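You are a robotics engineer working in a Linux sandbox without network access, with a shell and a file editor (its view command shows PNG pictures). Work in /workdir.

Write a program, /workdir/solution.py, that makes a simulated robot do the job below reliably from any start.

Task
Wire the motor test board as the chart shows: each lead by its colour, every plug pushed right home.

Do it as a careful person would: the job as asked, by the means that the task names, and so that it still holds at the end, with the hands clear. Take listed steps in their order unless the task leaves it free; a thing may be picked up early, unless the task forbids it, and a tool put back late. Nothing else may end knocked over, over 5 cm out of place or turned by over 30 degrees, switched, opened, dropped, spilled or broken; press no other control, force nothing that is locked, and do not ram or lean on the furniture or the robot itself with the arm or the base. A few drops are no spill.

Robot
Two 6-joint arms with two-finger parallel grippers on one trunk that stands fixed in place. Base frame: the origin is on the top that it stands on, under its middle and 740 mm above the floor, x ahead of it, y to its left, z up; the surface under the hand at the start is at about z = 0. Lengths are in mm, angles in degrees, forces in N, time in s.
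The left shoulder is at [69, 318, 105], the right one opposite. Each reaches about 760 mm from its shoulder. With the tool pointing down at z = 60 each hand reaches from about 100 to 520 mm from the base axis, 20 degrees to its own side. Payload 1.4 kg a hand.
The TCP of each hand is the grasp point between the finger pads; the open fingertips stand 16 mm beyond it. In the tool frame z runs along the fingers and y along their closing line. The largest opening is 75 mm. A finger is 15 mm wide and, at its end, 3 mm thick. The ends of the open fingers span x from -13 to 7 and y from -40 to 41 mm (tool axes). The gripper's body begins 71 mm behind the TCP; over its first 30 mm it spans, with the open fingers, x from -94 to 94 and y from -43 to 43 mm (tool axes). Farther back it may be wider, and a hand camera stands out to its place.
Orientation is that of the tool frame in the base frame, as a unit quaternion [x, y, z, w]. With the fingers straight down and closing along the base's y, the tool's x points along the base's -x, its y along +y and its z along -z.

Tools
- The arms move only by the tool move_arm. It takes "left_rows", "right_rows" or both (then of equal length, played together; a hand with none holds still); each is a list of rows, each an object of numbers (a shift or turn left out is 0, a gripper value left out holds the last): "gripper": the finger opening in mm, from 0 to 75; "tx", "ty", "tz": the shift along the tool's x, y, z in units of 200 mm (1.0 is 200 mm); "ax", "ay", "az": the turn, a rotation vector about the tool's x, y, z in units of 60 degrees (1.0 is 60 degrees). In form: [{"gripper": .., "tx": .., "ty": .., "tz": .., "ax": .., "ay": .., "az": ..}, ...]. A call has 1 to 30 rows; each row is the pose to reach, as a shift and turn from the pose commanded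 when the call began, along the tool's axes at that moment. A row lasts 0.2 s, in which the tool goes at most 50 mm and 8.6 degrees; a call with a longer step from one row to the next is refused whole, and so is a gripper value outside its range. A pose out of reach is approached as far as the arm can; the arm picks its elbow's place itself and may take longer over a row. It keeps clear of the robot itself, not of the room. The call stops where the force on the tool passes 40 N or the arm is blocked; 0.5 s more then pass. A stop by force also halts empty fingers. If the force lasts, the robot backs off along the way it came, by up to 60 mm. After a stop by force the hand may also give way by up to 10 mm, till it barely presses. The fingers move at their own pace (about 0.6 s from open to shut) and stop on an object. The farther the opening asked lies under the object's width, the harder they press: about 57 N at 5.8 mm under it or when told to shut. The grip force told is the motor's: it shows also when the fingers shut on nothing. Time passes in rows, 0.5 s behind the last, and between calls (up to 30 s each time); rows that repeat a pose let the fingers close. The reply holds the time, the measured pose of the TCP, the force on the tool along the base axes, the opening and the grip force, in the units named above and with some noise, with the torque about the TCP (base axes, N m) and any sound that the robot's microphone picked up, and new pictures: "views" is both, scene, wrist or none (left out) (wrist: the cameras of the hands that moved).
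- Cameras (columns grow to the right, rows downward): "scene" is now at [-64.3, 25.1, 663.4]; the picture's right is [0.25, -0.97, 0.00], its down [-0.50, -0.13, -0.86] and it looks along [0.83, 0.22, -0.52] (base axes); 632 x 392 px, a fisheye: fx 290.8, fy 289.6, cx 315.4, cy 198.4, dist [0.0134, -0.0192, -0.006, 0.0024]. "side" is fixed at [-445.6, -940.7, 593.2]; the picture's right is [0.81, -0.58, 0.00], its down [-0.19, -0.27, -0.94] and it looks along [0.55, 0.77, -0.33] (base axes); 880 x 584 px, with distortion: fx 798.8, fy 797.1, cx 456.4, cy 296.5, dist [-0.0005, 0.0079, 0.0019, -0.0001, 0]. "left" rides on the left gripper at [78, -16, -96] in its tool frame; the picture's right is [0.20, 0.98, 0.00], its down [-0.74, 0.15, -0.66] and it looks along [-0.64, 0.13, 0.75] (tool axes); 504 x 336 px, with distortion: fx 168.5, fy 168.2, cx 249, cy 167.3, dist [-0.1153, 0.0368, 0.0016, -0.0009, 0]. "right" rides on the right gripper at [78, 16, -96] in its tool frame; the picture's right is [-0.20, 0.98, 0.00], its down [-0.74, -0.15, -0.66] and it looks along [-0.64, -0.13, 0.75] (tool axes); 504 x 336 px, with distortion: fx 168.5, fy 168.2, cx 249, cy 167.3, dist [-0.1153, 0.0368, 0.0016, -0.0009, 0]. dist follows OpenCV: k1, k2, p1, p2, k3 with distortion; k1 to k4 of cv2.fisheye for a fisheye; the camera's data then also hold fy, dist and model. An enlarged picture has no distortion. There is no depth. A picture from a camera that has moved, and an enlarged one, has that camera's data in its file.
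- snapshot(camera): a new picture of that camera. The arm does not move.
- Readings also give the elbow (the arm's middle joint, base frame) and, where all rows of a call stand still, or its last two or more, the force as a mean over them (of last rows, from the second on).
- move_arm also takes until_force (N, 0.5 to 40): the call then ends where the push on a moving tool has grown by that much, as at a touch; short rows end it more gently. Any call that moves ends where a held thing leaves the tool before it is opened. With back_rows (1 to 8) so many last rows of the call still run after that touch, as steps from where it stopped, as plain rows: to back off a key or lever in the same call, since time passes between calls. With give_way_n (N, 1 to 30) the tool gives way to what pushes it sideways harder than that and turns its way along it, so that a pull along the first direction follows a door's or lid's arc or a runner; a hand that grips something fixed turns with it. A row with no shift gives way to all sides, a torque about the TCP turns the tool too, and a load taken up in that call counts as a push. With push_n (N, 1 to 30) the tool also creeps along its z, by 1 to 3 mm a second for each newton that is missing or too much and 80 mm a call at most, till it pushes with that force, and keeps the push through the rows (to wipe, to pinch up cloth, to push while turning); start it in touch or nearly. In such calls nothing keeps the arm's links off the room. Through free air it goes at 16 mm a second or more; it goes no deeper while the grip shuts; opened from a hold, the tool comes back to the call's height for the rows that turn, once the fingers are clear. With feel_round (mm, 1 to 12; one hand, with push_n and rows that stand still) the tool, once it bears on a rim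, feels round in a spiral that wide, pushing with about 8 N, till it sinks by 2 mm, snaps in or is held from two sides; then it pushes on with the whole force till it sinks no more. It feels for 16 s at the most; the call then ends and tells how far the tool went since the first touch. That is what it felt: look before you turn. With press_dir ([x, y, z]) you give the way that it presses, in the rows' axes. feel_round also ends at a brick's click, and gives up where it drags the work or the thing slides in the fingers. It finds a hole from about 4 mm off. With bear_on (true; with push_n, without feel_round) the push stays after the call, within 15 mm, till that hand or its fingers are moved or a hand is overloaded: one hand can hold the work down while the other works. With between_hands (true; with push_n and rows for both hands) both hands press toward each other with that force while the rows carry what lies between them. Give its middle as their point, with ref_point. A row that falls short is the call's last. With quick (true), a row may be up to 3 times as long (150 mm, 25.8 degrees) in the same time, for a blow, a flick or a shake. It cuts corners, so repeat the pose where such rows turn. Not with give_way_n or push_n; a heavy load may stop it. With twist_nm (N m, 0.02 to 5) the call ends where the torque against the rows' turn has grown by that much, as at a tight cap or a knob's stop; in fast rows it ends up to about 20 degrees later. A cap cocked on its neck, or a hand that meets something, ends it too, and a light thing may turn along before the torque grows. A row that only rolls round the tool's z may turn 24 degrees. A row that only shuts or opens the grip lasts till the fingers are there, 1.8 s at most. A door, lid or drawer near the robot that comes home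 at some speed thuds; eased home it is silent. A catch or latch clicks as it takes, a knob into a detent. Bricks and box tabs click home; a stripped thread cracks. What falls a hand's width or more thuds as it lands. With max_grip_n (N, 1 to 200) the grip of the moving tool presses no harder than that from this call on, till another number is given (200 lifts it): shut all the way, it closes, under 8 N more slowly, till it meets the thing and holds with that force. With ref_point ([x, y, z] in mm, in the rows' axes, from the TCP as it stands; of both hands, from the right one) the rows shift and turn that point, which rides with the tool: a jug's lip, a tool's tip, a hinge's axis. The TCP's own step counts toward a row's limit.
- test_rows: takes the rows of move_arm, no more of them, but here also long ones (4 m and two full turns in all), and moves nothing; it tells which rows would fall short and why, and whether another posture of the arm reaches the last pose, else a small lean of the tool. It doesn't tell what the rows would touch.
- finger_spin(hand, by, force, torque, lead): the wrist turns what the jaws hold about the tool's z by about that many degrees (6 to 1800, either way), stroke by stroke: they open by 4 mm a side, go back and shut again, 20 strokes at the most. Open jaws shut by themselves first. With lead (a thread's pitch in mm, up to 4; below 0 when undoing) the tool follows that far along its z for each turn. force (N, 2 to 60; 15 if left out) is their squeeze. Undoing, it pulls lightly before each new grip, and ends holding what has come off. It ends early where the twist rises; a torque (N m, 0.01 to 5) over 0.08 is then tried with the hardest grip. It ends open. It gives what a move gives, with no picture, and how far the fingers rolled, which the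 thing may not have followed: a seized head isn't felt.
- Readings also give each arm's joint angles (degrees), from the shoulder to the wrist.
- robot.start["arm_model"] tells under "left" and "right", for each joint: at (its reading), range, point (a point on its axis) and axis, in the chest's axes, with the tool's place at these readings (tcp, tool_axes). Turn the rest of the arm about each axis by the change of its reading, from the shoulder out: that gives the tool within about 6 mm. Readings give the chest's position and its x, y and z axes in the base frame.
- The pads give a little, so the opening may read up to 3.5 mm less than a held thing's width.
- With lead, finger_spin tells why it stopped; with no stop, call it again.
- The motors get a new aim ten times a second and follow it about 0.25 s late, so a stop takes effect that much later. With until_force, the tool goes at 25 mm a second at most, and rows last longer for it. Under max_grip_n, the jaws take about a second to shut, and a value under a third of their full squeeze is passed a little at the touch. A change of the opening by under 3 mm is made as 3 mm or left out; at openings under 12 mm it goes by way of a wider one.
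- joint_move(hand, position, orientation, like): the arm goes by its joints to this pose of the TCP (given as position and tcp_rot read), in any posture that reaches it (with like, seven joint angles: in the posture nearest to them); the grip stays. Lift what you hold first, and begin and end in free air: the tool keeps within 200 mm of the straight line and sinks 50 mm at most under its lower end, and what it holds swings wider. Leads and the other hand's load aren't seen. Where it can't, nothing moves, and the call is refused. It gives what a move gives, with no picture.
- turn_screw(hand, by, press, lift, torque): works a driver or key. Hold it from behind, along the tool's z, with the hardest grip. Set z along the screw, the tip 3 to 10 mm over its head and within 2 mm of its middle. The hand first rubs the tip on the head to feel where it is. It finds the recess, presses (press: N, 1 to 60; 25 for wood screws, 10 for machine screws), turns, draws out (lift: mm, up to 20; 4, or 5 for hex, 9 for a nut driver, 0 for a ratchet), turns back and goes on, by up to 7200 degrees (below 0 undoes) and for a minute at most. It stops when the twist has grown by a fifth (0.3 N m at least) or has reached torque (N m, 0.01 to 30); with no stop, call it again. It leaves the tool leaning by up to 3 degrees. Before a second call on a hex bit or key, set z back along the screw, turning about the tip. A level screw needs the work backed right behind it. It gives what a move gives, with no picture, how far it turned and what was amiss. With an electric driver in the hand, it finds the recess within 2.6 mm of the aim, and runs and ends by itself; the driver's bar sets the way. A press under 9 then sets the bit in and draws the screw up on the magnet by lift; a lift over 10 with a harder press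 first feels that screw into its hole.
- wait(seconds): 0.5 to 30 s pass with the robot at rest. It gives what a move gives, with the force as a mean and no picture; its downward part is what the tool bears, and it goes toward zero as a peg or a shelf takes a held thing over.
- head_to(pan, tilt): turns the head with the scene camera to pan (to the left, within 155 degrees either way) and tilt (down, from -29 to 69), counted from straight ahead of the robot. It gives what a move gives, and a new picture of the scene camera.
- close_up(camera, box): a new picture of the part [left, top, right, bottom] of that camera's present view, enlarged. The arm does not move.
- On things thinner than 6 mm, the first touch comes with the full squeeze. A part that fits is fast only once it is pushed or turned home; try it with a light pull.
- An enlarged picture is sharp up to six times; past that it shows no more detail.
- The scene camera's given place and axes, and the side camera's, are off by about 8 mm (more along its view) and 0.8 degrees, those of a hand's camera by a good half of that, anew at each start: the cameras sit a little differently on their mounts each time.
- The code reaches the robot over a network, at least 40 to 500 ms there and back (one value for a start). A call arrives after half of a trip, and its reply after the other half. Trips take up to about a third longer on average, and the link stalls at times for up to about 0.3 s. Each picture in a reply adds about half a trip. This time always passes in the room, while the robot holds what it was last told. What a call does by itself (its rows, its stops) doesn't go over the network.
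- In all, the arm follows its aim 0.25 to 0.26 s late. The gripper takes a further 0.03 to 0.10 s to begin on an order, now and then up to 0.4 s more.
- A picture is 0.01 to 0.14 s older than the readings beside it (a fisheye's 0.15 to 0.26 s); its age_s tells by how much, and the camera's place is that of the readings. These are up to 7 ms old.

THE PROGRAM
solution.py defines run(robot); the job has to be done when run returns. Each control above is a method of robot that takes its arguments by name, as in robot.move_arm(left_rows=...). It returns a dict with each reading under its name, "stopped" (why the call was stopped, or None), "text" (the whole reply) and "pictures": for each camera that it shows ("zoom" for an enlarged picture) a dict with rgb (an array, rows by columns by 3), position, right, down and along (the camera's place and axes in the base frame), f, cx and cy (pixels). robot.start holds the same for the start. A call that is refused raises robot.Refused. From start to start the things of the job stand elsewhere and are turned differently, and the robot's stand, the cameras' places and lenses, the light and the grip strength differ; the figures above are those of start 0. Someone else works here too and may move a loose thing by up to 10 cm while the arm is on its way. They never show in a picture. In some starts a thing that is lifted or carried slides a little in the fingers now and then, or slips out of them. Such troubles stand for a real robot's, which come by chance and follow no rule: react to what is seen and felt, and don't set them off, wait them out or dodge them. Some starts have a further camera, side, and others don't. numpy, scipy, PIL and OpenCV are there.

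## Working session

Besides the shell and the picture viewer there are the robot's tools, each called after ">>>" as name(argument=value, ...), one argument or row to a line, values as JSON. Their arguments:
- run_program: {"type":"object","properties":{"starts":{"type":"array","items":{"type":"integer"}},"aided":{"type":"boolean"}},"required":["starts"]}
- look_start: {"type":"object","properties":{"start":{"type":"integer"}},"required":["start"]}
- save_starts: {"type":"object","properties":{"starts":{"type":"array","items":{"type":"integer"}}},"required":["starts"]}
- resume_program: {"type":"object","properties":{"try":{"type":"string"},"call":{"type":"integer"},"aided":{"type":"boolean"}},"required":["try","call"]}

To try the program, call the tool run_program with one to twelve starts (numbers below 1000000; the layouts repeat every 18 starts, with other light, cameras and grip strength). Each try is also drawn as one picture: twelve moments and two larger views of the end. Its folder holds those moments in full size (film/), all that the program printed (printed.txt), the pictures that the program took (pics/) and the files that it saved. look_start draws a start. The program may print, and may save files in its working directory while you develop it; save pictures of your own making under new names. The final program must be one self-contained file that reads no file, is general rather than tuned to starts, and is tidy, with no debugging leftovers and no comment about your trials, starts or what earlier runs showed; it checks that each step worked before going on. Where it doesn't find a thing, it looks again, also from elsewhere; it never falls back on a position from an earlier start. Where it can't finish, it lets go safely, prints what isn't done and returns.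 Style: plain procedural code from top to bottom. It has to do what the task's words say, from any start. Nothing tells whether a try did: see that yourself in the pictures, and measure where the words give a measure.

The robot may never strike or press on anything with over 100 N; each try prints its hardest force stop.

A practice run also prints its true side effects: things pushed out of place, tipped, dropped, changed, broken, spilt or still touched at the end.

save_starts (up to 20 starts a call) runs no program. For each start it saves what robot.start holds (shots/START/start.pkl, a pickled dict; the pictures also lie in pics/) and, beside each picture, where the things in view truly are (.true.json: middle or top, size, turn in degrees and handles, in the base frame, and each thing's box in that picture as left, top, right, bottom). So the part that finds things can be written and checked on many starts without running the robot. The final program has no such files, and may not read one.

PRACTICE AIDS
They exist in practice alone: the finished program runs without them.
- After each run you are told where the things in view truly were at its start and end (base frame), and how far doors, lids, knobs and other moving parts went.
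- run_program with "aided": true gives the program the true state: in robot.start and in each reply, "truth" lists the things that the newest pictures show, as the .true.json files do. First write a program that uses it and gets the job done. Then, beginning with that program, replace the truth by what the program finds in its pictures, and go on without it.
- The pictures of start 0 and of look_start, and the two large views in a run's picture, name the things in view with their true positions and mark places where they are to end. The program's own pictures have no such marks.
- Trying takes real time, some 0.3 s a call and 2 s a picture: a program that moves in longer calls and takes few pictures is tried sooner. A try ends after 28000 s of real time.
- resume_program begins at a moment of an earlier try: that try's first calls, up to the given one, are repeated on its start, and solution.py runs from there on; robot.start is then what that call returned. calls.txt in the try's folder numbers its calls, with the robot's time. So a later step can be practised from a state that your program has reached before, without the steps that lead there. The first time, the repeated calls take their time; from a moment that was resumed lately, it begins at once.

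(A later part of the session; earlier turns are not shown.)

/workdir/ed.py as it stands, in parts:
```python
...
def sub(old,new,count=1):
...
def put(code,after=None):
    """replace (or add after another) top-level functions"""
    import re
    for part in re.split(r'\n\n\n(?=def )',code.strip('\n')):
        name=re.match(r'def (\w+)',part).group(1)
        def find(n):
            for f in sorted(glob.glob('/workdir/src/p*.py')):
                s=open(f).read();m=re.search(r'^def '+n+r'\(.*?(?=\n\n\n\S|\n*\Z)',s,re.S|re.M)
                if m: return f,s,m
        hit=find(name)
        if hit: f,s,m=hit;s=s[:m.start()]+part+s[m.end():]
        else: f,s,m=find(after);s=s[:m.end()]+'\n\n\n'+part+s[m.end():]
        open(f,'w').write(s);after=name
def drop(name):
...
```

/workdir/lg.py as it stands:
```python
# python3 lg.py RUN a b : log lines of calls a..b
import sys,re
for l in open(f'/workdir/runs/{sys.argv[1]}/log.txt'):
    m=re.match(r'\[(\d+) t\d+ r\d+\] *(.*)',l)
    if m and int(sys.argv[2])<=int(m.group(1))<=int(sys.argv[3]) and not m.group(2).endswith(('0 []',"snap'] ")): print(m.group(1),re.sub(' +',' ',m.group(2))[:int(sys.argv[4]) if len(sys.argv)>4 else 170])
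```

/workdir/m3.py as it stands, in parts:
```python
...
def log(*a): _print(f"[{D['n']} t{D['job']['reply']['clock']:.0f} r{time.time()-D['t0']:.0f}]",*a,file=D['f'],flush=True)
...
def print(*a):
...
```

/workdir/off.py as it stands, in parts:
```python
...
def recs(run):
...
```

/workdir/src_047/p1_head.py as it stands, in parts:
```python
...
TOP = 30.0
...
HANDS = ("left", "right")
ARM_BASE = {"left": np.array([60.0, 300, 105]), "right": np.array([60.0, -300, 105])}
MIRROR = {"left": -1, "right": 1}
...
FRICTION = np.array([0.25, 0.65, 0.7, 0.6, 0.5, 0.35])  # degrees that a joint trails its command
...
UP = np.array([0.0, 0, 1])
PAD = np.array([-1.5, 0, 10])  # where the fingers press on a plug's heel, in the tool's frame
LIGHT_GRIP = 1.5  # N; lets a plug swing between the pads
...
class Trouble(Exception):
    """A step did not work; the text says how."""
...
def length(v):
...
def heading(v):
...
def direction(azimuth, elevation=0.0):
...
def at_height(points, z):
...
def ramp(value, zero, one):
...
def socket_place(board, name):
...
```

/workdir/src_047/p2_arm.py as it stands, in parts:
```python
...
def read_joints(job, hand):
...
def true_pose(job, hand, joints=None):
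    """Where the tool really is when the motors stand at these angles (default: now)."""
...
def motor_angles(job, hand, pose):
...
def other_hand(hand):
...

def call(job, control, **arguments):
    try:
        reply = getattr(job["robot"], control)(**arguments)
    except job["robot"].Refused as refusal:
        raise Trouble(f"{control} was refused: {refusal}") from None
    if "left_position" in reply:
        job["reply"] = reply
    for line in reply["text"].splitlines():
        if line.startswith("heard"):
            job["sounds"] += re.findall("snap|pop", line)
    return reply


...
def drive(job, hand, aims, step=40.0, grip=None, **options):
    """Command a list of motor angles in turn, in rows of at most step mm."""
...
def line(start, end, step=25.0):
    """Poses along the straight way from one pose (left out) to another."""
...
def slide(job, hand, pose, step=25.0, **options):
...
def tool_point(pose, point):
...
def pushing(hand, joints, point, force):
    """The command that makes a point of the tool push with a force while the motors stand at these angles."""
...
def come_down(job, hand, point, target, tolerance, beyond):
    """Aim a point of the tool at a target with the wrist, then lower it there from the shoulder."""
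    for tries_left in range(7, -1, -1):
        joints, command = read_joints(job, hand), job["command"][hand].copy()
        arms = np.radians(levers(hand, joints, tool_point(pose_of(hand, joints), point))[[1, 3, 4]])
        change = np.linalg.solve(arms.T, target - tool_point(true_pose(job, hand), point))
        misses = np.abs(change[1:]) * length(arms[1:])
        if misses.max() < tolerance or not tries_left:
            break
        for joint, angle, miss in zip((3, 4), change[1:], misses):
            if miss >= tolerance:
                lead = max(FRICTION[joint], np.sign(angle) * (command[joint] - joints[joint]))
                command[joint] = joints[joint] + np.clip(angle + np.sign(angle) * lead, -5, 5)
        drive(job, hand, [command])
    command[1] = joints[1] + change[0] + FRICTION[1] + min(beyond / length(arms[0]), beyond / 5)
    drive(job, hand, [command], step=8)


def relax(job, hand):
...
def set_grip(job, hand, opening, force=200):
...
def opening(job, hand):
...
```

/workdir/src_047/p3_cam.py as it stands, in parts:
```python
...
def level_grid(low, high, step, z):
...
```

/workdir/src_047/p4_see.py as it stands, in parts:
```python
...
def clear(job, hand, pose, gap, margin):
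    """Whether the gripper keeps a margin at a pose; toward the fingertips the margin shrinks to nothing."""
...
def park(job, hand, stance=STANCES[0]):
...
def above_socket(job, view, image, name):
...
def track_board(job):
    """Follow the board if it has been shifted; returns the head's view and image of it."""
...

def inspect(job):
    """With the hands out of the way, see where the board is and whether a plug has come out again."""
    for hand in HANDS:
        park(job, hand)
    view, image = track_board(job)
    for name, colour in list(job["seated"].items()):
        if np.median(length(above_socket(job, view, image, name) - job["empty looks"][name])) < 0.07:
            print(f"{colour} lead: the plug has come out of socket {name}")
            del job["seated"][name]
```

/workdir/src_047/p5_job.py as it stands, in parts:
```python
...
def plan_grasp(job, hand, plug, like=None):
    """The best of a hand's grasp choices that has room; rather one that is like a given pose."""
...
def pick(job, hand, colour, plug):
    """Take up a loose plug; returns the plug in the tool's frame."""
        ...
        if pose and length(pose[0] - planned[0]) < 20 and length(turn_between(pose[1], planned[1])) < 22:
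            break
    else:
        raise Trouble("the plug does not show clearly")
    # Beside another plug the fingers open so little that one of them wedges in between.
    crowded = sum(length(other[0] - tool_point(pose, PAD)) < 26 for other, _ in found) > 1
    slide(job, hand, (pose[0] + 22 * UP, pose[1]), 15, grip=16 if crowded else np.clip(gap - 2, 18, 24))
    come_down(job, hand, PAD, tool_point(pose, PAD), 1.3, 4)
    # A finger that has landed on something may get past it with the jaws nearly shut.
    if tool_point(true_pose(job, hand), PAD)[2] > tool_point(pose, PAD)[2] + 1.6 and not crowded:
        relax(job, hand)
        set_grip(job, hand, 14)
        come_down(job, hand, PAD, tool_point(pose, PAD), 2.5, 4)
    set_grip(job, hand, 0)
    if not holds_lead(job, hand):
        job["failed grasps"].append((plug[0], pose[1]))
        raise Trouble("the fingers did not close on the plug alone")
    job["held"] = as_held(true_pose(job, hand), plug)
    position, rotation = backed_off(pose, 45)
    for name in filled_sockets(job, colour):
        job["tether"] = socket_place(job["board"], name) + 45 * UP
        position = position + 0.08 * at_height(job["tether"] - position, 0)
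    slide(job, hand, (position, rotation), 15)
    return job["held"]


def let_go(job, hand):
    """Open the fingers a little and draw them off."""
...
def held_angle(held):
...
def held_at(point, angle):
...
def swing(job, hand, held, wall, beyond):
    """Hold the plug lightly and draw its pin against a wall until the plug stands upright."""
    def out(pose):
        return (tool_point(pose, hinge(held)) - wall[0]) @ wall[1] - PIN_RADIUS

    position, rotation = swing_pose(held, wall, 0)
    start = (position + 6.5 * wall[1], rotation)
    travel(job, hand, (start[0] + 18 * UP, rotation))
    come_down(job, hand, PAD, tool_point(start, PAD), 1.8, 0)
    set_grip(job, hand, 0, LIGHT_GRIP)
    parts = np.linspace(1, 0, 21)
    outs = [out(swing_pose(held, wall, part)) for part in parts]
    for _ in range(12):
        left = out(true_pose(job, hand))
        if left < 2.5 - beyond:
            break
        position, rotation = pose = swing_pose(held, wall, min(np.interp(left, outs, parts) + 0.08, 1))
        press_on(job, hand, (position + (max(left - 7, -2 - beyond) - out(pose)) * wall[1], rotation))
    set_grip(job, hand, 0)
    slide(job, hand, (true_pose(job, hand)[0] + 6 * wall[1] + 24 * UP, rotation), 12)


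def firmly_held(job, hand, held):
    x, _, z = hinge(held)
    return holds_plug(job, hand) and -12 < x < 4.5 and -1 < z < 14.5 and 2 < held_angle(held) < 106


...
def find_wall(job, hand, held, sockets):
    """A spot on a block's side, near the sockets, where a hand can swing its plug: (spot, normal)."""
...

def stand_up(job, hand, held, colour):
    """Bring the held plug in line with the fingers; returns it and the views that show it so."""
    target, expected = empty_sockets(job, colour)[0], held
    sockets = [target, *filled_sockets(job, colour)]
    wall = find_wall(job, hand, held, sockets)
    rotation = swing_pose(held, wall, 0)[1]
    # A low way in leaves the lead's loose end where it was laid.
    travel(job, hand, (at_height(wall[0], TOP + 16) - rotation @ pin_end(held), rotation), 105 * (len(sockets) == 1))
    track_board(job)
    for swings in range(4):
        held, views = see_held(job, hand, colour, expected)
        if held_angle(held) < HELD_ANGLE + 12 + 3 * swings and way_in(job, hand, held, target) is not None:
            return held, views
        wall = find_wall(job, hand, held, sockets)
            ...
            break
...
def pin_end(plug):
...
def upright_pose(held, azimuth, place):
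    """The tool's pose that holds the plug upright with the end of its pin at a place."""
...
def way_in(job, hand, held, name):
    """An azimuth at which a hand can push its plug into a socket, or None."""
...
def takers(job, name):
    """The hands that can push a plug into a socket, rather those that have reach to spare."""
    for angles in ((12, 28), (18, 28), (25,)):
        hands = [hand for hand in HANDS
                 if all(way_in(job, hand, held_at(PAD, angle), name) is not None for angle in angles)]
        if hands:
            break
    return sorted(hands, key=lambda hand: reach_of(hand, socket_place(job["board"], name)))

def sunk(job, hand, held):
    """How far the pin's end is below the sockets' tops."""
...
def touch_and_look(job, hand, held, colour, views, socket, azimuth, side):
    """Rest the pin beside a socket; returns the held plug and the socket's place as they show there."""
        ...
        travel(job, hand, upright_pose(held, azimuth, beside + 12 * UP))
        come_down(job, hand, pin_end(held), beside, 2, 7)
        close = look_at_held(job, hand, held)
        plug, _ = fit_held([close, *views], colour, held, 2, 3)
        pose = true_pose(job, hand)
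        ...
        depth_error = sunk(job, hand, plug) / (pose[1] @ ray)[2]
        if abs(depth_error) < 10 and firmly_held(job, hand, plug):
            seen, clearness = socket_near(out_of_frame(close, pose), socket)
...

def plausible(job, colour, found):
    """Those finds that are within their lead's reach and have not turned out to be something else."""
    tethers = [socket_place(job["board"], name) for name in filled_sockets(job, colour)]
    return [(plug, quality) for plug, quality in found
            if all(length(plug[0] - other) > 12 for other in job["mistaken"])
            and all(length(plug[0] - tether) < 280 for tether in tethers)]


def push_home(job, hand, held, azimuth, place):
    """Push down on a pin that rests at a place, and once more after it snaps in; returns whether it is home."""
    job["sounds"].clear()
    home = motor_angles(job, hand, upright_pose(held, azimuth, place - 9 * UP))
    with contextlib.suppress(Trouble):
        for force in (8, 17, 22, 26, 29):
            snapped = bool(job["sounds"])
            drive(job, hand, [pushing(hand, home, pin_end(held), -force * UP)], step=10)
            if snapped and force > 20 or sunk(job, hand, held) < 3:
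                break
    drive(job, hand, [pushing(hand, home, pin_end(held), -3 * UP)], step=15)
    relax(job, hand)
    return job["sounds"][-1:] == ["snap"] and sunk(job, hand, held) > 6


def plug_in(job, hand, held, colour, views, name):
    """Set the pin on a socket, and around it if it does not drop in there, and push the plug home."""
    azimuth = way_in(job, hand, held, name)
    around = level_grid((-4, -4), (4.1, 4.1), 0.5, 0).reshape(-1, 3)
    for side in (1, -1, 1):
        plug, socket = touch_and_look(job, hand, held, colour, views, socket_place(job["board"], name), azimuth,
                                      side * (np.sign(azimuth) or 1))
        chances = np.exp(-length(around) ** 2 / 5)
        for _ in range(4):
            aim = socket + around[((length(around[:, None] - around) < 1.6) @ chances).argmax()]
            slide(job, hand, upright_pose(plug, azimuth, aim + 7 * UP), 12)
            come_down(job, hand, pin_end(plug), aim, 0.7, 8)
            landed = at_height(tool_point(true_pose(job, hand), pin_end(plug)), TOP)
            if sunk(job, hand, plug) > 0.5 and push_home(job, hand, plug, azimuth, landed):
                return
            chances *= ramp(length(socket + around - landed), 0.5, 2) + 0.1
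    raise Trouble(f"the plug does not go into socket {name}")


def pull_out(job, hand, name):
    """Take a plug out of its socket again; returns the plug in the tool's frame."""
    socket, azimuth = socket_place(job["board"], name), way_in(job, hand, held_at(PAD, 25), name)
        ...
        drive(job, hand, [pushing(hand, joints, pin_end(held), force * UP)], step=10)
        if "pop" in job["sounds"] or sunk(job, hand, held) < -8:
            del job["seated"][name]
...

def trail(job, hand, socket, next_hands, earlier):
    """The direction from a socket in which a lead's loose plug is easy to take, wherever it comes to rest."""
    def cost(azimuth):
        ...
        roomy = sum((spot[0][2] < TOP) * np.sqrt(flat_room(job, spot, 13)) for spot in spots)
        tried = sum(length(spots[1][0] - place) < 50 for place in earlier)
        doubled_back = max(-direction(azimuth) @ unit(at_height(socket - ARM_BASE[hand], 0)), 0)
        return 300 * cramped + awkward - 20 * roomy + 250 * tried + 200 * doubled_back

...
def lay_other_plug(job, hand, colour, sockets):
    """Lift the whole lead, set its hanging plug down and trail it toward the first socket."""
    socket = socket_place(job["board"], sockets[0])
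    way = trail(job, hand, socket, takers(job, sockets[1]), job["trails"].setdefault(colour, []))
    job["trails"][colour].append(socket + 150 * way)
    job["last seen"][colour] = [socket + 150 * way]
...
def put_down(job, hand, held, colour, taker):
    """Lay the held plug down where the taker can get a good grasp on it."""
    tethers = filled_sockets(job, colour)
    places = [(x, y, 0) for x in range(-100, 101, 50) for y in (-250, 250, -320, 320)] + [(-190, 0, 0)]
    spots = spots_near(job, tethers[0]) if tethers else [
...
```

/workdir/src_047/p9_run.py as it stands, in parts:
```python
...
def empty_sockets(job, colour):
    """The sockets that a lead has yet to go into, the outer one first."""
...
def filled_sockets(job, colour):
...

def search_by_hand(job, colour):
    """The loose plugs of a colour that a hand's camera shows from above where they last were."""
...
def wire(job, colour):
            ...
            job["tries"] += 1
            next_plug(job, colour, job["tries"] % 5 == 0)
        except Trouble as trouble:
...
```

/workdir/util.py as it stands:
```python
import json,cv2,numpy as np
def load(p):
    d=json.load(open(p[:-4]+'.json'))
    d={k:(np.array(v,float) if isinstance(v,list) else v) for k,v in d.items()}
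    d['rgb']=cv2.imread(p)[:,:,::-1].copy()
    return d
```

```bash
cd /workdir && cat > pops.py <<'E'
from off import *
for run in sys.argv[1:]:
  last={};d=None
  for r in recs(run):
    if r['kind']!='board' or not r['job']['seated']: continue
    job=r['job'];v=r['view']
    if r['dir']!=d: d=r['dir'];last={};print('\n',d,end=' ')
    if any(length(true_pose(job,h)[0]-at_height(ARM_BASE[h]+215*direction(-MIRROR[h]*50),160))>45 for h in HANDS): continue
    image=cv2.GaussianBlur(np.log(v['rgb']+15),(0,0),1.2);image=image-np.float32(.6)*image.mean(2,keepdims=True)
    now={n:above_socket(job,v,image,n) for n in job['seated']}
    ch={n:length(now[n]-last[n]).mean()/(length(now[n]-job['empty looks'][n]).mean()+.1) for n in now if n in last}
    last=now
    o=sorted(ch,key=ch.get)[::-1][:2]
    if o and ch[o[0]]>.13: print(r['n'],*[f"{n}:{100*ch[n]:.0f}" for n in o],end=' | ')
E
OMP_NUM_THREADS=1 python3 pops.py 045 046 047; grep -l pop runs/04[567]*/log.txt | while read f; do echo; echo $f; grep pop $f | cut -c1-60; done
```

```text
 045_start0 
 045_start1 
 046_start0 
 046_start1 
 046_start13 
 046_start9 562 A:34 B:3 | 1038 A:13 4:6 | 
 047_start11 542 2:379 B:288 | 816 2:28 C:2 | 
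 047_start2 752 C:90 D:3 | 
 047_start3 461 B:163 2:3 | 552 B:14 A:7 | 1021 3:22 B:5 | 
 047_start5 976 1:43 4:3 | 1036 1:40 A:5 | 1120 1:31 A:10 | 
runs/045_start1/log.txt
[300 t425 r369]    >> ['heard: pop'] ['next_plug', 'take_plu
[454 t658 r573]    >> ['heard: pop'] ['next_plug', 'take_plu

runs/046_start0/log.txt
[917 t1296 r1336]    >> ['heard: pop'] ['next_plug', 'take_p
[1071 t1523 r1575]    >> ['heard: pop'] ['next_plug', 'take_

runs/046_start1/log.txt
[865 t1213 r1328]    >> ['heard: pop'] ['next_plug', 'take_p
[937 t1330 r1471]    >> ['heard: pop'] ['next_plug', 'take_p
[994 t1423 r1584]    >> ['heard: pop'] ['next_plug', 'take_p
[1155 t1671 r1816]    >> ['heard: pop'] ['next_plug', 'take_

runs/046_start13/log.txt
[486 t742 r685]    >> ['heard: pop'] ['next_plug', 'take_plu

runs/046_start9/log.txt
[1119 t1498 r1864]    >> ['heard: pop'] ['next_plug', 'take_

runs/047_start11/log.txt
[496 t762 r808]    >> ['heard: pop, pop'] ['next_plug', 'lay

runs/047_start3/log.txt
[454 t616 r726]    >> ['heard: pop', 'stopped in row 1 (righ

runs/047_start5/log.txt
[1113 t1553 r2232]    >> ['heard: pop'] ['put_down', 'travel
```

```bash
cd /workdir && cat swings.py | head -30; python3 swings.py 047 | cut -c1-200
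```

```text
import glob,re,numpy as np,sys
A=[]
for d in sorted(sum((glob.glob(f'runs/{p}*/log.txt') for p in sys.argv[1:]),[])):
    cur=None;last=None
    for l in open(d):
        if '==' in l: cur=None
        if 'touch' in l and cur: cur[-1]=cur[-1][:-1] or cur[-1];cur=None
        if ' held [' in l:
            m=re.search(r'held \[(.*?)\] (\S+) exp (\S+) (\S+) (\S+)',l);h=np.array(m.group(1).split(),float);last=(h[0],h[2],float(m.group(2)),float(m.group(5)))
            if cur: cur[-1].append(last)
        if 'swung' in l:
            S=np.array([x.split(',') for x in re.findall(r'-?\d+,-?\d+,\S+,\S+',l)],float);cur=[last,S,[]];A.append(cur)
for b,S,a in sorted(A,key=lambda x:(x[1][:,3].max(),x[0][0])):
    if a and b[2]>50: print(f"o{S[:,3].max()} x{b[0]:.0f} z{b[1]:.0f} a{b[2]:.0f} L{S[:,2].max():.1f} {S[-2,0]:.0f}>{S[-1,0]:.0f}={a[-1][2]:.0f}",end=' | ')
o10.6 x-3 z12 a97 L14.6 30>29=101 | o10.8 x-3 z9 a96 L12.3 34>33=99 | o10.8 x-2 z9 a86 L10.4 33>32=96 | o10.8 x-2 z12 a92 L14.0 29>26=97 | o10.8 x-2 z10 a82 L10.3 28>28=86 | o10.8 x-2 z11 a80 L8.6 29>
```

```bash
cd /workdir && python3 swings.py 047; echo; grep -h "swung" runs/047_start5/log.txt | head -8 | cut -c1-260
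```

```text
o10.6 x-3 z12 a97 L14.6 30>29=101 | o10.8 x-3 z9 a96 L12.3 34>33=99 | o10.8 x-2 z9 a86 L10.4 33>32=96 | o10.8 x-2 z12 a92 L14.0 29>26=97 | o10.8 x-2 z10 a82 L10.3 28>28=86 | o10.8 x-2 z11 a80 L8.6 29>26=82 | o10.8 x-1 z12 a64 L2.9 5>-3=12 | o10.8 x1 z11 a85 L3.1 7>1=26 | o10.8 x1 z8 a84 L11.1 32>32=103 | o10.8 x1 z11 a65 L3.5 4>-0=30 | o10.8 x2 z9 a84 L3.8 6>2=25 | o10.8 x2 z9 a74 L10.4 27>27=84 | o10.9 x-2 z11 a76 L1.7 4>-1=22 | o10.9 x1 z12 a90 L2.7 7>-2=22 | o11.0 x-4 z8 a84 L5.8 8>2=25 | o11.0 x-3 z10 a83 L4.2 7>1=32 | o11.0 x-3 z6 a58 L3.8 6>1=29 | o11.0 x-3 z8 a62 L3.6 3>-3=13 | o11.0 x-2 z11 a82 L8.4 2>-6=31 | o11.0 x-2 z10 a77 L3.3 6>1=28 | o11.0 x-2 z11 a82 L4.1 7>2=32 | o11.0 x-2 z12 a78 L2.5 5>-2=12 | o11.0 x-1 z9 a65 L3.8 6>1=35 | o11.0 x-1 z10 a95 L2.8 3>2=22 | o11.0 x-0 z12 a80 L1.0 6>-0=14 | o11.0 x0 z12 a75 L3.9 4>0=22 | o11.0 x0 z8 a103 L9.2 11>-4=46 | o11.0 x0 z9 a74 L3.2 5>-0=22 | o11.0 x0 z11 a76 L3.5 6>-0=20 | o11.0 x1 z9 a79 L0.8 4>-1=18 | o11.0 x1 z8 a76 L7.4 21>2=39 | o11.1 x-3 z6 a67 L3.0 4>-5=15 | o11.1 x-3 z8 a61 L2.3 7>-1=23 | o11.1 x-2 z9 a70 L2.1 11>-3=20 | o11.1 x-0 z6 a57 L2.4 3>-0=23 | o11.1 x0 z10 a95 L3.9 7>0=23 | o11.1 x3 z10 a78 L3.5 6>-1=25 | o11.2 x-3 z10 a63 L2.0 4>-1=16 | o11.2 x-2 z10 a58 L1.3 4>-2=11 | o11.2 x-1 z10 a89 L2.4 8>0=30 | o11.2 x-1 z9 a84 L2.1 4>-1=19 | o11.2 x-0 z9 a77 L2.3 10>2=25 | o11.2 x0 z9 a88 L3.6 6>2=31 | o11.2 x0 z9 a79 L2.1 9>2=22 | o11.2 x0 z11 a89 L2.8 10>2=22 | o11.2 x1 z11 a76 L2.2 4>-3=18 | o11.2 x1 z7 a62 L1.3 3>1=19 | o11.4 x-2 z12 a82 L2.7 10>2=30 | o11.4 x-2 z8 a76 L3.9 10>-5=22 | o11.4 x-1 z11 a81 L2.0 11>-2=-2 | o11.4 x1 z6 a51 L4.6 7>2=27 | o11.5 x-3 z11 a79 L5.3 11>-4=-1 | o11.5 x-2 z9 a83 L3.5 3>-3=6 | o11.5 x-1 z10 a89 L4.5 5>-10=-7 | 
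[134 t188 r184]   swung at [59 42 21] 4 26,15,0.4,11.0 24,20,1.9,11.0 24,21,3.5,11.0 21,23,3.8,11.0 18,25,4.2,11.0 13,27,4.2,11.0 7,29,4.1,11.0 1,31,4.1,11.0
[189 t255 r270]   swung at [59 30 21] 4 41,25,-0.1,10.8 40,25,1.2,10.8 40,23,2.1,10.8 39,21,3.4,10.8 38,20,4.4,10.8 33,16,5.3,10.8 31,16,6.7,10.8 21,13,7.4,11.0 2,20,5.0,11.0
[203 t269 r293]   swung at [59 30 21] 4 12,27,-0.2,11.0 5,29,1.2,11.0 3,31,2.7,11.0 2,32,4.0,11.0 -3,33,4.2,11.0
[284 t383 r415]   swung at [ 59 -42  21] 4 26,15,0.1,11.2 25,19,2.0,11.5 24,20,3.4,11.5 23,21,4.2,11.5 21,23,5.3,11.5 11,24,3.8,11.5 -4,27,2.2,11.0
[339 t465 r516]   swung at [ 59 -42  21] 4 28,15,0.2,11.2 27,21,1.6,11.2 25,22,2.4,11.2 18,18,2.4,11.0 10,25,2.8,11.0 2,29,2.2,11.0
[392 t529 r607]   swung at [ 59 -30  21] 4 34,22,0.1,11.0 29,19,1.5,11.0 27,20,2.6,11.0 25,21,3.8,11.0 25,21,4.8,11.0 23,20,5.8,11.0 14,19,4.8,11.0 8,28,4.2,11.0 2,32,4.0,11.0
[461 t621 r727]   swung at [59 90 21] 4 27,15,-0.5,11.2 24,21,1.6,11.5 22,22,2.9,11.5 22,23,4.0,11.5 19,26,4.5,11.5 13,27,4.2,11.5 9,29,4.0,11.5 5,31,4.4,11.5 -10,30,2.1,11.0
[509 t684 r807]   swung at [59 90 21] 4 25,15,-0.2,11.0 24,21,1.3,11.0 23,22,2.7,11.0 23,22,4.1,11.0 18,24,3.6,11.0 12,27,3.2,11.0 7,30,3.0,11.0 2,32,3.2,11.0
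```

```bash
cd /workdir && grep "swung" runs/047_start*/log.txt | awk 'NF>20' | sed 's/runs.047_start//; s/.log.txt//; s/,10\.8//g' | cut -c1-230 | head -9
```

```text
11:[777 t1128 r1656]   swung at [59 90 21] 15 33,25,-4.0 33,25,-1.5 33,24,0.9 32,24,2.0 32,24,2.7 32,24,3.1 31,23,3.7 31,23,4.3 30,23,5.5 29,22,6.7 29,22,7.6 26,20,8.6
11:[882 t1289 r1888]   swung at [59 90 21] 15 32,26,-0.9 32,25,1.4 31,24,2.6 31,24,3.7 31,24,4.9 29,23,5.6 29,23,6.2 27,22,6.9 28,23,8.3 28,23,9.9 27,23,10.2 27,23,10.4
11:[904 t1312 r1936]   swung at [59 90 21] 15 38,26,-0.8 38,25,0.2 38,25,1.7 37,25,2.6 37,25,3.5 37,24,4.9 36,24,6.2,10.6 35,23,7.1,10.6 35,22,7.9,10.6 33,21,8.8,10.6 32,21,9.6 32,22,11.1
11:[977 t1424 r2114]   swung at [59 90 21] 15 33,27,-1.2 32,26,-0.4 32,26,1.5 32,25,2.8 31,25,4.0 31,24,5.2 30,24,5.9 29,22,6.5 27,22,7.1 27,22,8.9 28,24,10.3 28,24,10.1
11:[998 t1447 r2174]   swung at [59 90 21] 15 36,27,-0.9 36,27,0.1 36,26,1.9 36,26,3.1 36,25,4.2 36,25,5.0 35,24,5.5 34,24,6.0 32,22,6.4 31,22,8.6 33,24,9.8 32,23,10.4
11:[1019 t1470 r2234]   swung at [59 90 21] 15 37,28,1.0 36,27,2.1 36,27,3.2 37,26,4.2 36,23,5.2 37,26,6.1 37,24,7.2 36,23,8.1 34,21,9.0 34,24,10.0 34,24,11.8 33,24,12.3
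11:[1077 t1569 r2370]   swung at [59 90 21] 14 33,26,0.0,10.6 33,25,1.9,10.6 33,25,3.1,10.6 33,24,4.3,10.6 32,24,5.5,10.6 32,24,6.7,10.6 31,23,8.0,10.6 30,22,9.0,10.6 30,23,10.2,10.6 30,23,11.4,10.6 29,22,12.5,10.6 26,21,14.0
11:[1098 t1592 r2417]   swung at [59 90 21] 14 34,25,1.3,10.6 34,25,2.0,10.6 34,25,2.8,10.6 34,25,4.2,10.6 33,24,5.4,10.6 33,24,6.7,10.6 32,23,7.7,10.6 32,23,9.0,10.6 31,23,10.2,10.6 30,23,11.4,10.6 30,23,13.2,10.6 29,23,14.6,10.6
```

```bash
cd /workdir && grep "swung\|picked" runs/047_start11/log.txt | sed 's/,10\.8//g' | awk '{ if ($4=="picked") print $1,$4,$5,$NF; else print $1,$6,$7,$8,$9,$10,$(NF-1),$NF,NF}' | head -30 | paste - - ; python3 lg.py 047_start11 755 785 200; H=300 python3 show.py 047_start11:h761,h781,h866,h886 
```

```text
[93 picked left 10.4	[117 picked left 10.4
[135 [59 42 21] -1 25,17,-0.6,11.2 10,25,1.9,11.0 2,30,1.1,11.0 15	[175 picked left 9.9
[201 picked left 10.1	[217 [59 30 21] -1 34,29,0.9 6,31,3.8,11.0 1,32,3.8 16
[260 picked left 10.1	[293 picked left 10.4
[311 [ 59 -42 21] -1 7,30,4.3,11.4 2,30,4.6,11.4 16	[361 picked left 10.3
[382 picked left 10.1	[403 [ 59 -30 21] -1 6,31,3.7 2,32,3.8 19
[454 picked left 10.4	[494 picked left 9.9
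[515 [59 90 21] 23 18,27,1.4 5,32,4.0,11.0 2,33,4.5,11.0 15	[560 picked left 10.1
[579 [59 90 21] 21 26,26,-0.5,10.6 6,29,3.6 1,31,3.8,11.0 16	[747 picked left 10.3
[777 [59 90 21] 15 33,25,-4.0 29,22,7.6 26,20,8.6 21	[796 [59 90 21] 15 30,24,-0.8 2,26,6.3,11.0 -6,29,5.4,11.0 20
[834 picked left 10.1	[857 picked left 9.9
[882 [59 90 21] 15 32,26,-0.9 27,23,10.2 27,23,10.4 21	[904 [59 90 21] 15 38,26,-0.8 32,21,9.6 32,22,11.1 21
[923 [59 42 21] 15 37,25,2.1 11,18,7.0 -4,24,4.5,11.0 19	[953 picked left 10.1
[977 [59 90 21] 15 33,27,-1.2 28,24,10.3 28,24,10.1 21	[998 [59 90 21] 15 36,27,-0.9 33,24,9.8 32,23,10.4 21
[1019 [59 90 21] 15 37,28,1.0 34,24,11.8 33,24,12.3 21	[1053 picked left 9.9
777 swung at [59 90 21] 15 33,25,-4.0,10.8 33,25,-1.5,10.8 33,24,0.9,10.8 32,24,2.0,10.8 32,24,2.7,10.8 32,24,3.1,10.8 31,23,3.7,10.8 31,23,4.3,10.8 30,23,5.5,10.8 29,22,6.7,10.8 29,22,7.6,10.8 26,20,8.6,
778 held [-1.9 0. 10.6] 81.4 exp 24.0 0.61 10.1 [([4, 245, 6], 90), ([84, 94, 58], 59)]
780 held [-1.9 0.1 10.7] 81.8 exp 24.0 0.68 10.1 [([4, 243, 6], 90), ([83, 93, 74], 59)]
```

```bash
cd /workdir && cat > t1.py <<'E'
from off import *
for r in recs('047_start11'):
    if r['kind']=='held' and r['n'] in (136,218,312,404,516,580,778,883,905,924,978):
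        j=r['job'];print(r['n'],j['board'],read_joints(j,'left'),true_pose(j,'left')[0],round(heading(true_pose(j,'left')[0]-ARM_BASE['left'])))
E
python3 t1.py
```

```text
136 [277.4 263.3  -0.6] [ -0.6  -6.7 119.9  45.6  91.   -1.1] [341.4 304.   86.6] 1
218 [277.4 263.3  -0.6] [  1.7  -4.5 119.2  46.2  92.    1.4] [341.2 293.7  79.3] -1
312 [277.4 263.3  -0.6] [ 16.6  -1.7 116.5  46.5  97.1  14.9] [343.5 221.6  79.8] -15
404 [277.4 263.3  -0.6] [ 14.8  -3.1 117.   46.   96.8  13.6] [345.3 230.7  84.2] -14
516 [282.  411.2  23.3] [-41.8   4.8 108.1  48.8  84.7 -17.3] [304.6 514.7  87. ] 41
580 [291.4 405.3  20.6] [-39.6   7.2 106.3  48.1  84.8 -17.8] [320.8 512.6  83.4] 39
778 [312.2 402.2  14.6] [-35.1  13.  102.9  41.2  82.8 -18.6] [374.3 512.1  72. ] 34
883 [312.2 402.2  14.6] [-34.   17.4  95.   49.1  84.8 -18.4] [378.7 513.1  77.7] 34
905 [312.2 402.2  14.6] [-35.2  11.7 105.   37.2  81.3 -18.2] [381.8 511.9  73. ] 33
924 [312.2 402.2  14.6] [-28.9   0.7 117.   34.9  84.6 -12.4] [359.6 457.   76. ] 28
978 [310.5 403.2  15. ] [-35.7  11.7 104.1  39.9  82.1 -18.6] [373.5 513.6  75.1] 34
```

View /workdir/v/a.png

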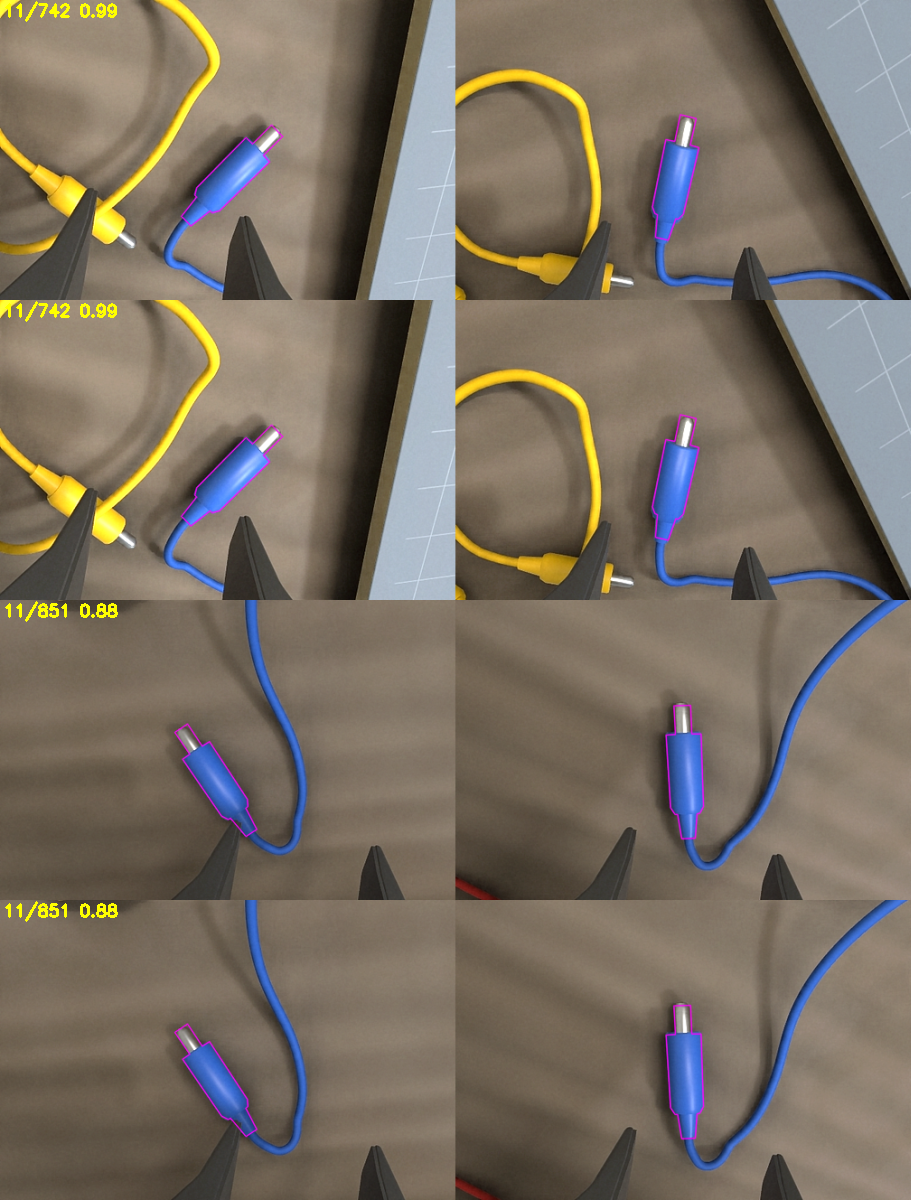

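```bash
cd /workdir && cat > e50.py <<'E'
from ed import *
sub("PAD = np.array([-1.5, 0, 10])","PAD = np.array([0.0, 0, 10])")
# insertion
sub('''        drive(job, hand, [command])
    command[1] = joints[1] + change[0] + FRICTION[1] + min(beyond / length(arms[0]), beyond / 5)
    drive(job, hand, [command], step=8)''','''        drive(job, hand, [command])
    joints[1] += change[0] + FRICTION[1] + min(beyond / length(arms[0]), beyond / 5)
    drive(job, hand, [joints], step=8)''')
sub('''        come_down(job, hand, pin_end(held), beside, 2, 7)
''','''        come_down(job, hand, pin_end(held), beside, 2, 7)
        relax(job, hand)
''')
sub("if abs(depth_error) < 10 and","if -9.5 < depth_error < 15 and")
put('''
def push_home(job, hand, held, azimuth, place):
    """Push down on a pin that rests at a place, and once more after it snaps in; returns whether it is home."""
    before = job["snapped"]
    home = motor_angles(job, hand, upright_pose(held, azimuth, place - 9 * UP))
    with contextlib.suppress(Trouble):
        for force in (8, 17, 22, 26, 29):
            snapped = job["snapped"] > before
            drive(job, hand, [pushing(hand, home, pin_end(held), -force * UP)], step=10)
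            if snapped and force > 20 or job["snapped"] == before and sunk(job, hand, held) < 3:
                break
    drive(job, hand, [pushing(hand, home, pin_end(held), -3 * UP)], step=15)
    relax(job, hand)
    return job["snapped"] > before and sunk(job, hand, held) > 5


def plug_in(job, hand, held, colour, views, name):
    """Set the pin on a socket, and around it if it does not drop in there, and push the plug home."""
    azimuth, drift = way_in(job, hand, held, name), np.zeros(3)
    around = level_grid((-4, -4), (4.1, 4.1), 0.5, 0).reshape(-1, 3)
    for side in (1, -1, 1):
        plug, socket = touch_and_look(job, hand, held, colour, views, socket_place(job["board"], name), azimuth,
                                      side * (np.sign(azimuth) or 1))
        chances = np.exp(-length(around) ** 2 / 5)
        for _ in range(5):
            aim = socket + around[((length(around[:, None] - around) < 1.6) @ chances).argmax()]
            slide(job, hand, upright_pose(plug, azimuth, aim - drift + 7 * UP), 12)
            come_down(job, hand, pin_end(plug), aim - drift, 0.7, 8)
            landed = at_height(tool_point(true_pose(job, hand), pin_end(plug)), TOP)
            if sunk(job, hand, plug) > 0.5 and push_home(job, hand, plug, azimuth, landed):
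                return
            chances *= ramp(length(socket + around - landed), 0.5, 2) + 0.1
            drift = np.clip(drift + 0.5 * at_height(landed - aim, 0), -3, 3)
    job["failed hands"][name] = hand
    raise Trouble(f"the plug does not go into socket {name}")
''')
sub('''    job["sounds"].clear()
    joints = read_joints(job, hand)
''','''    joints, before = read_joints(job, hand), job["snapped"]
''')
sub('''if "pop" in job["sounds"] or sunk''','''if job["snapped"] < before or sunk''')
sub('''def call(job, control, **arguments):
''','''def call(job, control, **arguments):
    """Use a control of the robot, and keep count of the plugs that are heard to snap in and to pop out."""
''')
sub('''job["sounds"] += re.findall("snap|pop", line)''','''job["snapped"] += line.count("snap") - line.count("pop")''')
sub("import re\n","")
sub('''    """The hands that can push a plug into a socket, rather those that have reach to spare."""
    for angles in ((12, 28), (18, 28), (25,)):
        hands = [hand for hand in HANDS
                 if all(way_in(job, hand, held_at(PAD, angle), name) is not None for angle in angles)]
        if hands:
            break
''','''    """The hands that can push a plug into a socket, rather those that have reach to spare and have not failed."""
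    for angles in ((12, 28), (18, 28), (25,)):
        hands = [hand for hand in HANDS
                 if all(way_in(job, hand, held_at(PAD, angle), name) is not None for angle in angles)]
        if hands:
            break
    hands = [hand for hand in hands if hand != job["failed hands"].get(name)] or hands
''')
# swing
sub('''    set_grip(job, hand, 0, LIGHT_GRIP)
    parts''','''    set_grip(job, hand, 0, LIGHT_GRIP)
    if opening(job, hand) < 10.9:
        set_grip(job, hand, 0, 1)
    parts''')
sub('''    for _ in range(12):
        left = out(true_pose(job, hand))
        if left < 2.5 - beyond:
            break
''','''    for _ in range(13):
        # A plug that wedges the pads apart gives way all at once, so its swing ends early and in short steps.
        left, jerky = out(true_pose(job, hand)), opening(job, hand) > 11.3
        if left < 2.5 + 4 * jerky - beyond:
            break
        ahead = max(left - (3 if jerky and left < 16 else 7), -2 - beyond)
''')
sub("(position + (max(left - 7, -2 - beyond) - out(pose)) * wall[1], rotation))","(position + (ahead - out(pose)) * wall[1], rotation))")
sub("and 2 < held_angle(held) < 106","and -5 < held_angle(held) < 106")
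sub('''def stand_up(job, hand, held, colour):
    """Bring the held plug in line with the fingers; returns it and the views that show it so."""
    target, expected = empty_sockets(job, colour)[0], held
    sockets = [target, *filled_sockets(job, colour)]
''','''def stand_up(job, hand, held, colour, target):
    """Bring the held plug in line with the fingers, near its socket; returns it and the views that show it so."""
    sockets, expected = [target, *filled_sockets(job, colour)], held
''')
# picking
sub('''    # A finger that has landed on something may get past it with the jaws nearly shut.
    if tool_point(true_pose(job, hand), PAD)[2] > tool_point(pose, PAD)[2] + 1.6 and not crowded:
        relax(job, hand)
        set_grip(job, hand, 14)
        come_down(job, hand, PAD, tool_point(pose, PAD), 2.5, 4)
    set_grip(job, hand, 0)
''','''    # A finger that has landed on something may get past it with the jaws nearly shut.
    if tool_point(true_pose(job, hand), PAD)[2] > tool_point(pose, PAD)[2] + 1.6 and not crowded:
        relax(job, hand)
        set_grip(job, hand, 14)
        come_down(job, hand, PAD, tool_point(pose, PAD), 2.5, 4)
    if tool_point(true_pose(job, hand), PAD)[2] < tool_point(pose, PAD)[2] + 11:
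        set_grip(job, hand, 0)
''')
drop('plausible')
put('''
def plausible(job, colour, found):
    """Those finds that are within their lead's reach and have not turned out to be something else."""
    tethers = [socket_place(job["board"], name) for name in filled_sockets(job, colour)]
    return [(plug, quality) for plug, quality in found
            if all(length(plug[0] - other) > 12 for other in job["mistaken"])
            and all(length(plug[0] - tether) < 280 for tether in tethers)]


def among_leads(job, colour, place):
    """Whether a place is under or right beside the arch of another lead, which the fingers might catch."""
    arches = [[socket_place(job["board"], name) for name in filled_sockets(job, other)]
              for other in job["wiring"] if other != colour]
    return any(length((np.linspace(ends[0], ends[-1], 9) - place)[:, :2]).min() < 60 for ends in arches if ends)
''','filled_sockets')
sub('''def trail(job, hand, socket, next_hands, earlier):''','''def trail(job, hand, colour, socket, next_hands):''')
sub('''        tried = sum(length(spots[1][0] - place) < 50 for place in earlier)
''','''        tangled = sum(among_leads(job, colour, spot[0]) for spot in spots)
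        tried = sum(length(spots[1][0] - place) < 50 for place in job["trails"].get(colour, []))
''')
sub("- 20 * roomy + 250 * tried","- 20 * roomy + 150 * tangled + 250 * tried")
sub('''    way = trail(job, hand, socket, takers(job, sockets[1]), job["trails"].setdefault(colour, []))
    job["trails"][colour].append(socket + 150 * way)''','''    way = trail(job, hand, colour, socket, takers(job, sockets[1]))
    job["trails"].setdefault(colour, []).append(socket + 150 * way)''')
sub("for y in (-250, 250, -320, 320)]","for y in (-215, 215, -260, 260, -320, 320)]")
# popped plugs
put('''
def inspect(job):
    """With the hands out of the way, see where the board is and, if a plug was heard to pop out, which one."""
    def change(name):
        contrast = length(looks[name] - job["empty looks"][name]).mean() + 0.1
        return (length(looks[name] - earlier[name]).mean() if name in earlier else 0.1) / contrast

    for hand in HANDS:
        park(job, hand)
    view, image = track_board(job)
    earlier = job["seated looks"]
    looks = job["seated looks"] = {name: above_socket(job, view, image, name) for name in job["seated"]}
    for name in sorted(looks, key=change)[max(job["snapped"], 0):]:
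        colour = job["seated"].pop(name)
        job["last seen"][colour] = [socket_place(job["board"], name)]
        print(f"{colour} lead: the plug has come out of socket {name}")
''')
put('''
def take_plug(job, colour):
    """Get a plug of a lead into a hand: a loose one or, to lay the lead afresh, the one that is plugged in."""
    def cost(hand, plug):
        detour = 0 if hand in able[0] else 110 if hand in able[-1] else 200
        return plan_grasp(job, hand, plug)[0] + 400 * among_leads(job, colour, plug[0]), detour

    able, filled = [takers(job, name) for name in empty_sockets(job, colour)], filled_sockets(job, colour)
    searches = (search_by_hand, locate) if job["tries"] == 3 else (locate, search_by_hand)
    limit = 400 if filled and job["tries"] % 4 else np.inf
    choices = []
    for search in () if filled and job["tries"] % 5 == 0 else searches:
        plugs = search(job, colour)
        if not filled and draw_from_heap(job, colour, plugs):
            plugs = search(job, colour)
        choices = [(cost(hand, plug), hand, plug) for plug in plugs for hand in HANDS]
        choices = [choice for choice in choices if choice[0][0] < limit]
        if choices:
            break
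    if choices:
        _, hand, plug = min(choices, key=lambda choice: sum(choice[0]))
    elif filled and takers(job, filled[0]):
        hand = takers(job, filled[0])[0]
    else:
        raise Trouble("no loose plug is in sight and within reach")
    take_turn(job, hand)
    return hand, pick(job, hand, colour, plug) if choices else pull_out(job, hand, filled[0])


def next_plug(job, colour):
    """Put a plug into one of its lead's empty sockets, or else move it to where that can be done."""
    hand, held = take_plug(job, colour)
    sockets = sorted(empty_sockets(job, colour), key=lambda name: hand not in takers(job, name))
    hands = takers(job, sockets[0]) or [hand]
    if not (hand in hands and firmly_held(job, hand, held) and find_wall(job, hand, held, sockets)):
        put_down(job, hand, held, colour, hand if hand in hands else hands[0])
        return
    if len(sockets) == 2:
        lay_other_plug(job, hand, colour, sockets)
    held, views = stand_up(job, hand, held, colour, sockets[0])
    plug_in(job, hand, held, colour, views, sockets[0])
    job["seated"][sockets[0]] = colour
    job["tries"] = 0
    let_go(job, hand)
''')
sub('''next_plug(job, colour, job["tries"] % 5 == 0)''','next_plug(job, colour)')
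put('''
def take_turn(job, hand):
    park(job, other_hand(hand))
    job["busy"] = hand
''','search_by_hand')
E
python3 e50.py; cat m10.py | head -70; cat m11.py | head -40
```

```text
def find_snag(job, plugs):
    """Where a lead runs into a cloth close behind one of its two plugs, or None."""
    behind = [middle - distance * unit(at_height(way, 0)) for distance in range(25, 76, 5) for middle, way in plugs]
    covered = [place for place in behind if heap_height(job, place[None])[0] > 0]
    return at_height(covered[0], 0) if covered and len(plugs) == 2 else None


def hem_behind(view,plug):
    way=unit(at_height(plug[1],0));P=at_height(plug[0],4)-np.arange(22,90)[:,None]*way
    h,s,_=hue_saturation_value(sample(view['rgb'],to_pixel(view,P[:,None]+np.array([-5,5])[:,None]*np.cross(UP,way))))
    return P[((s>.5)&(abs(h-45)<25)).all(1).argmax()]
def main(job):
    D['job']=job;D['f']=open('log.txt','w');D['c']=c='green'
    if not job['wiring']: prepare(job)
    L,R=HANDS;tip=np.array([0,0,16]);job['busy']=R
    plugs=locate(job,c);snag=find_snag(job,plugs);near,far=sorted(plugs,key=lambda p:length(p[0]-snag))
    def pic(p=None): rec('end',job,look_from_head(job,true_pose(job,R)[0] if p is None else p,110))
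    def hpic(h=R): rec('end',job,look_from_hand(job,h,ball(tool_point(true_pose(job,h),tip),35)))
    N=5
    for k in range(N+1):
        r=tool_rotation(heading(near[1])-110,5);travel(job,R,(snag+55*UP,r),grip=70);settle(job,R)
        v=look_from_hand(job,R,ball(snag+20*near[1],75))
        f=find_plugs(job,v,c,near[0],70)
        if f:
            near=min(f,key=lambda p:length(p[0][0]-near[0]))[0];snag=at_height(hem_behind(v,near),0);log('snag',snag,length(snag-near[0]))
        out=unit(at_height(near[1],0));az=heading(-out)
        if k==N: break
        spot=snag-(5,3,5,9,0)[k]*out
        r=max((tool_rotation(az+(0,90,45,135,0)[k]+a,0) for a in (0,180)),key=lambda r:slack(job,R,(spot+30*UP,r)))
        travel(job,R,(spot+30*UP-r@tip,r),grip=(30,30,30,30,22)[k]);come_down(job,R,tip,spot+1*UP,1,5);set_grip(job,R,0);o=opening(job,R)
        slide(job,R,(spot+12*UP-r@tip,r));call(job,'wait',seconds=1.5);log('  pull squeeze',o,opening(job,R));hpic()
        let_go(job,R)
    r=tool_rotation(az,-10);spot=at_height(near[0],0)
    travel(job,R,(spot+25*UP-r@tip,r),grip=22);come_down(job,R,tip,spot+2*UP,1,5);set_grip(job,R,0)
    slide(job,R,(spot+35*UP+30*out-r@tip,r));pic();let_go(job,R)
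    park(job,R);pic(snag)
def find_snag(job, plugs):
    """Where a lead runs into a cloth close behind one of its two plugs, or None."""
    behind = [middle - distance * unit(at_height(way, 0)) for distance in range(25, 76, 5) for middle, way in plugs]
    covered = [place for place in behind if heap_height(job, place[None])[0] > 0]
    return at_height(covered[0], 0) if covered and len(plugs) == 2 else None


def hem_behind(view,plug):
    way=unit(at_height(plug[1],0));P=at_height(plug[0],4)-np.arange(22,90)[:,None]*way
    h,s,_=hue_saturation_value(sample(view['rgb'],to_pixel(view,P[:,None]+np.array([-5,5])[:,None]*np.cross(UP,way))))
    return P[((s>.5)&(abs(h-45)<25)).all(1).argmax()]
def variant(job,starts):
    return int(np.argmin([length(np.array(pickle.load(open(f'/workdir/shots/{s}/start.pkl','rb'))['pictures']['scene']['position'])-job['eye']) for s in starts]))
def main(job):
    D['job']=job;D['f']=open('log.txt','w');D['c']=c='green'
    if not job['wiring']: prepare(job)
    V=variant(job,(17,35,53,71));log('variant',V)
    L,R=HANDS;tip=np.array([1.0,0,16]);job['busy']=L
    plugs=locate(job,c);snag=find_snag(job,plugs);near,far=sorted(plugs,key=lambda p:length(p[0]-snag))
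    def pic(p): rec('end',job,look_from_head(job,p,110))
    def hpic(h=R): rec('end',job,look_from_hand(job,h,ball(tool_point(true_pose(job,h),tip)+35*way*(1 if h==R else -1),40)))
    out=unit(at_height(near[1],0));beside=unit(np.cross(UP,out)*(np.cross(UP,out)@(snag-far[0])))
    spot=snag-38*out+32*beside;rr=tool_rotation(heading(spot-ARM_BASE[R]),14)
    way=direction(heading(ARM_BASE[L]-snag),12)
    def st(): log('  pull',round(length(true_pose(job,L)[0]-true_pose(job,R)[0]),1),np.array(job['reply']['left_ft_force'])@way//1,np.array(job['reply']['right_ft_force'])//1,true_pose(job,R)[0]-spot,opening(job,L),opening(job,R))
    pick(job,L,c,far);rot=true_pose(job,L)[1]
    slide(job,L,(snag+150*unit(way+.3*UP+[.5,0,0]),rot),20)
    travel(job,R,(spot+60*UP-rr@tip,rr),grip=(12,44)[V%2])
    try:
        come_down(job,R,tip,spot+3*UP,3,4);j0=read_joints(job,R)
        if V%2: drive(job,R,[pushing(R,j0,tip,-6*UP)],step=8);set_grip(job,R,0)
        F=(13,13,20,20)[V]
        drive(job,R,[pushing(R,j0,tip,-22*UP)],step=8)
        for d in range(220,400,15):
            slide(job,L,(snag+d*way,rot),20);st()
            if length(true_pose(job,L)[0]-snag)<d-7: break
        j1=read_joints(job,L)
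        for k in range(3):
            drive(job,L,[pushing(L,read_joints(job,L),PAD,F*(k+2)/4*way)],step=8);drive(job,R,[pushing(R,j0,tip,-22*UP-F*(k+1)/6*way)],step=8);st()
        for k in range(7):
```

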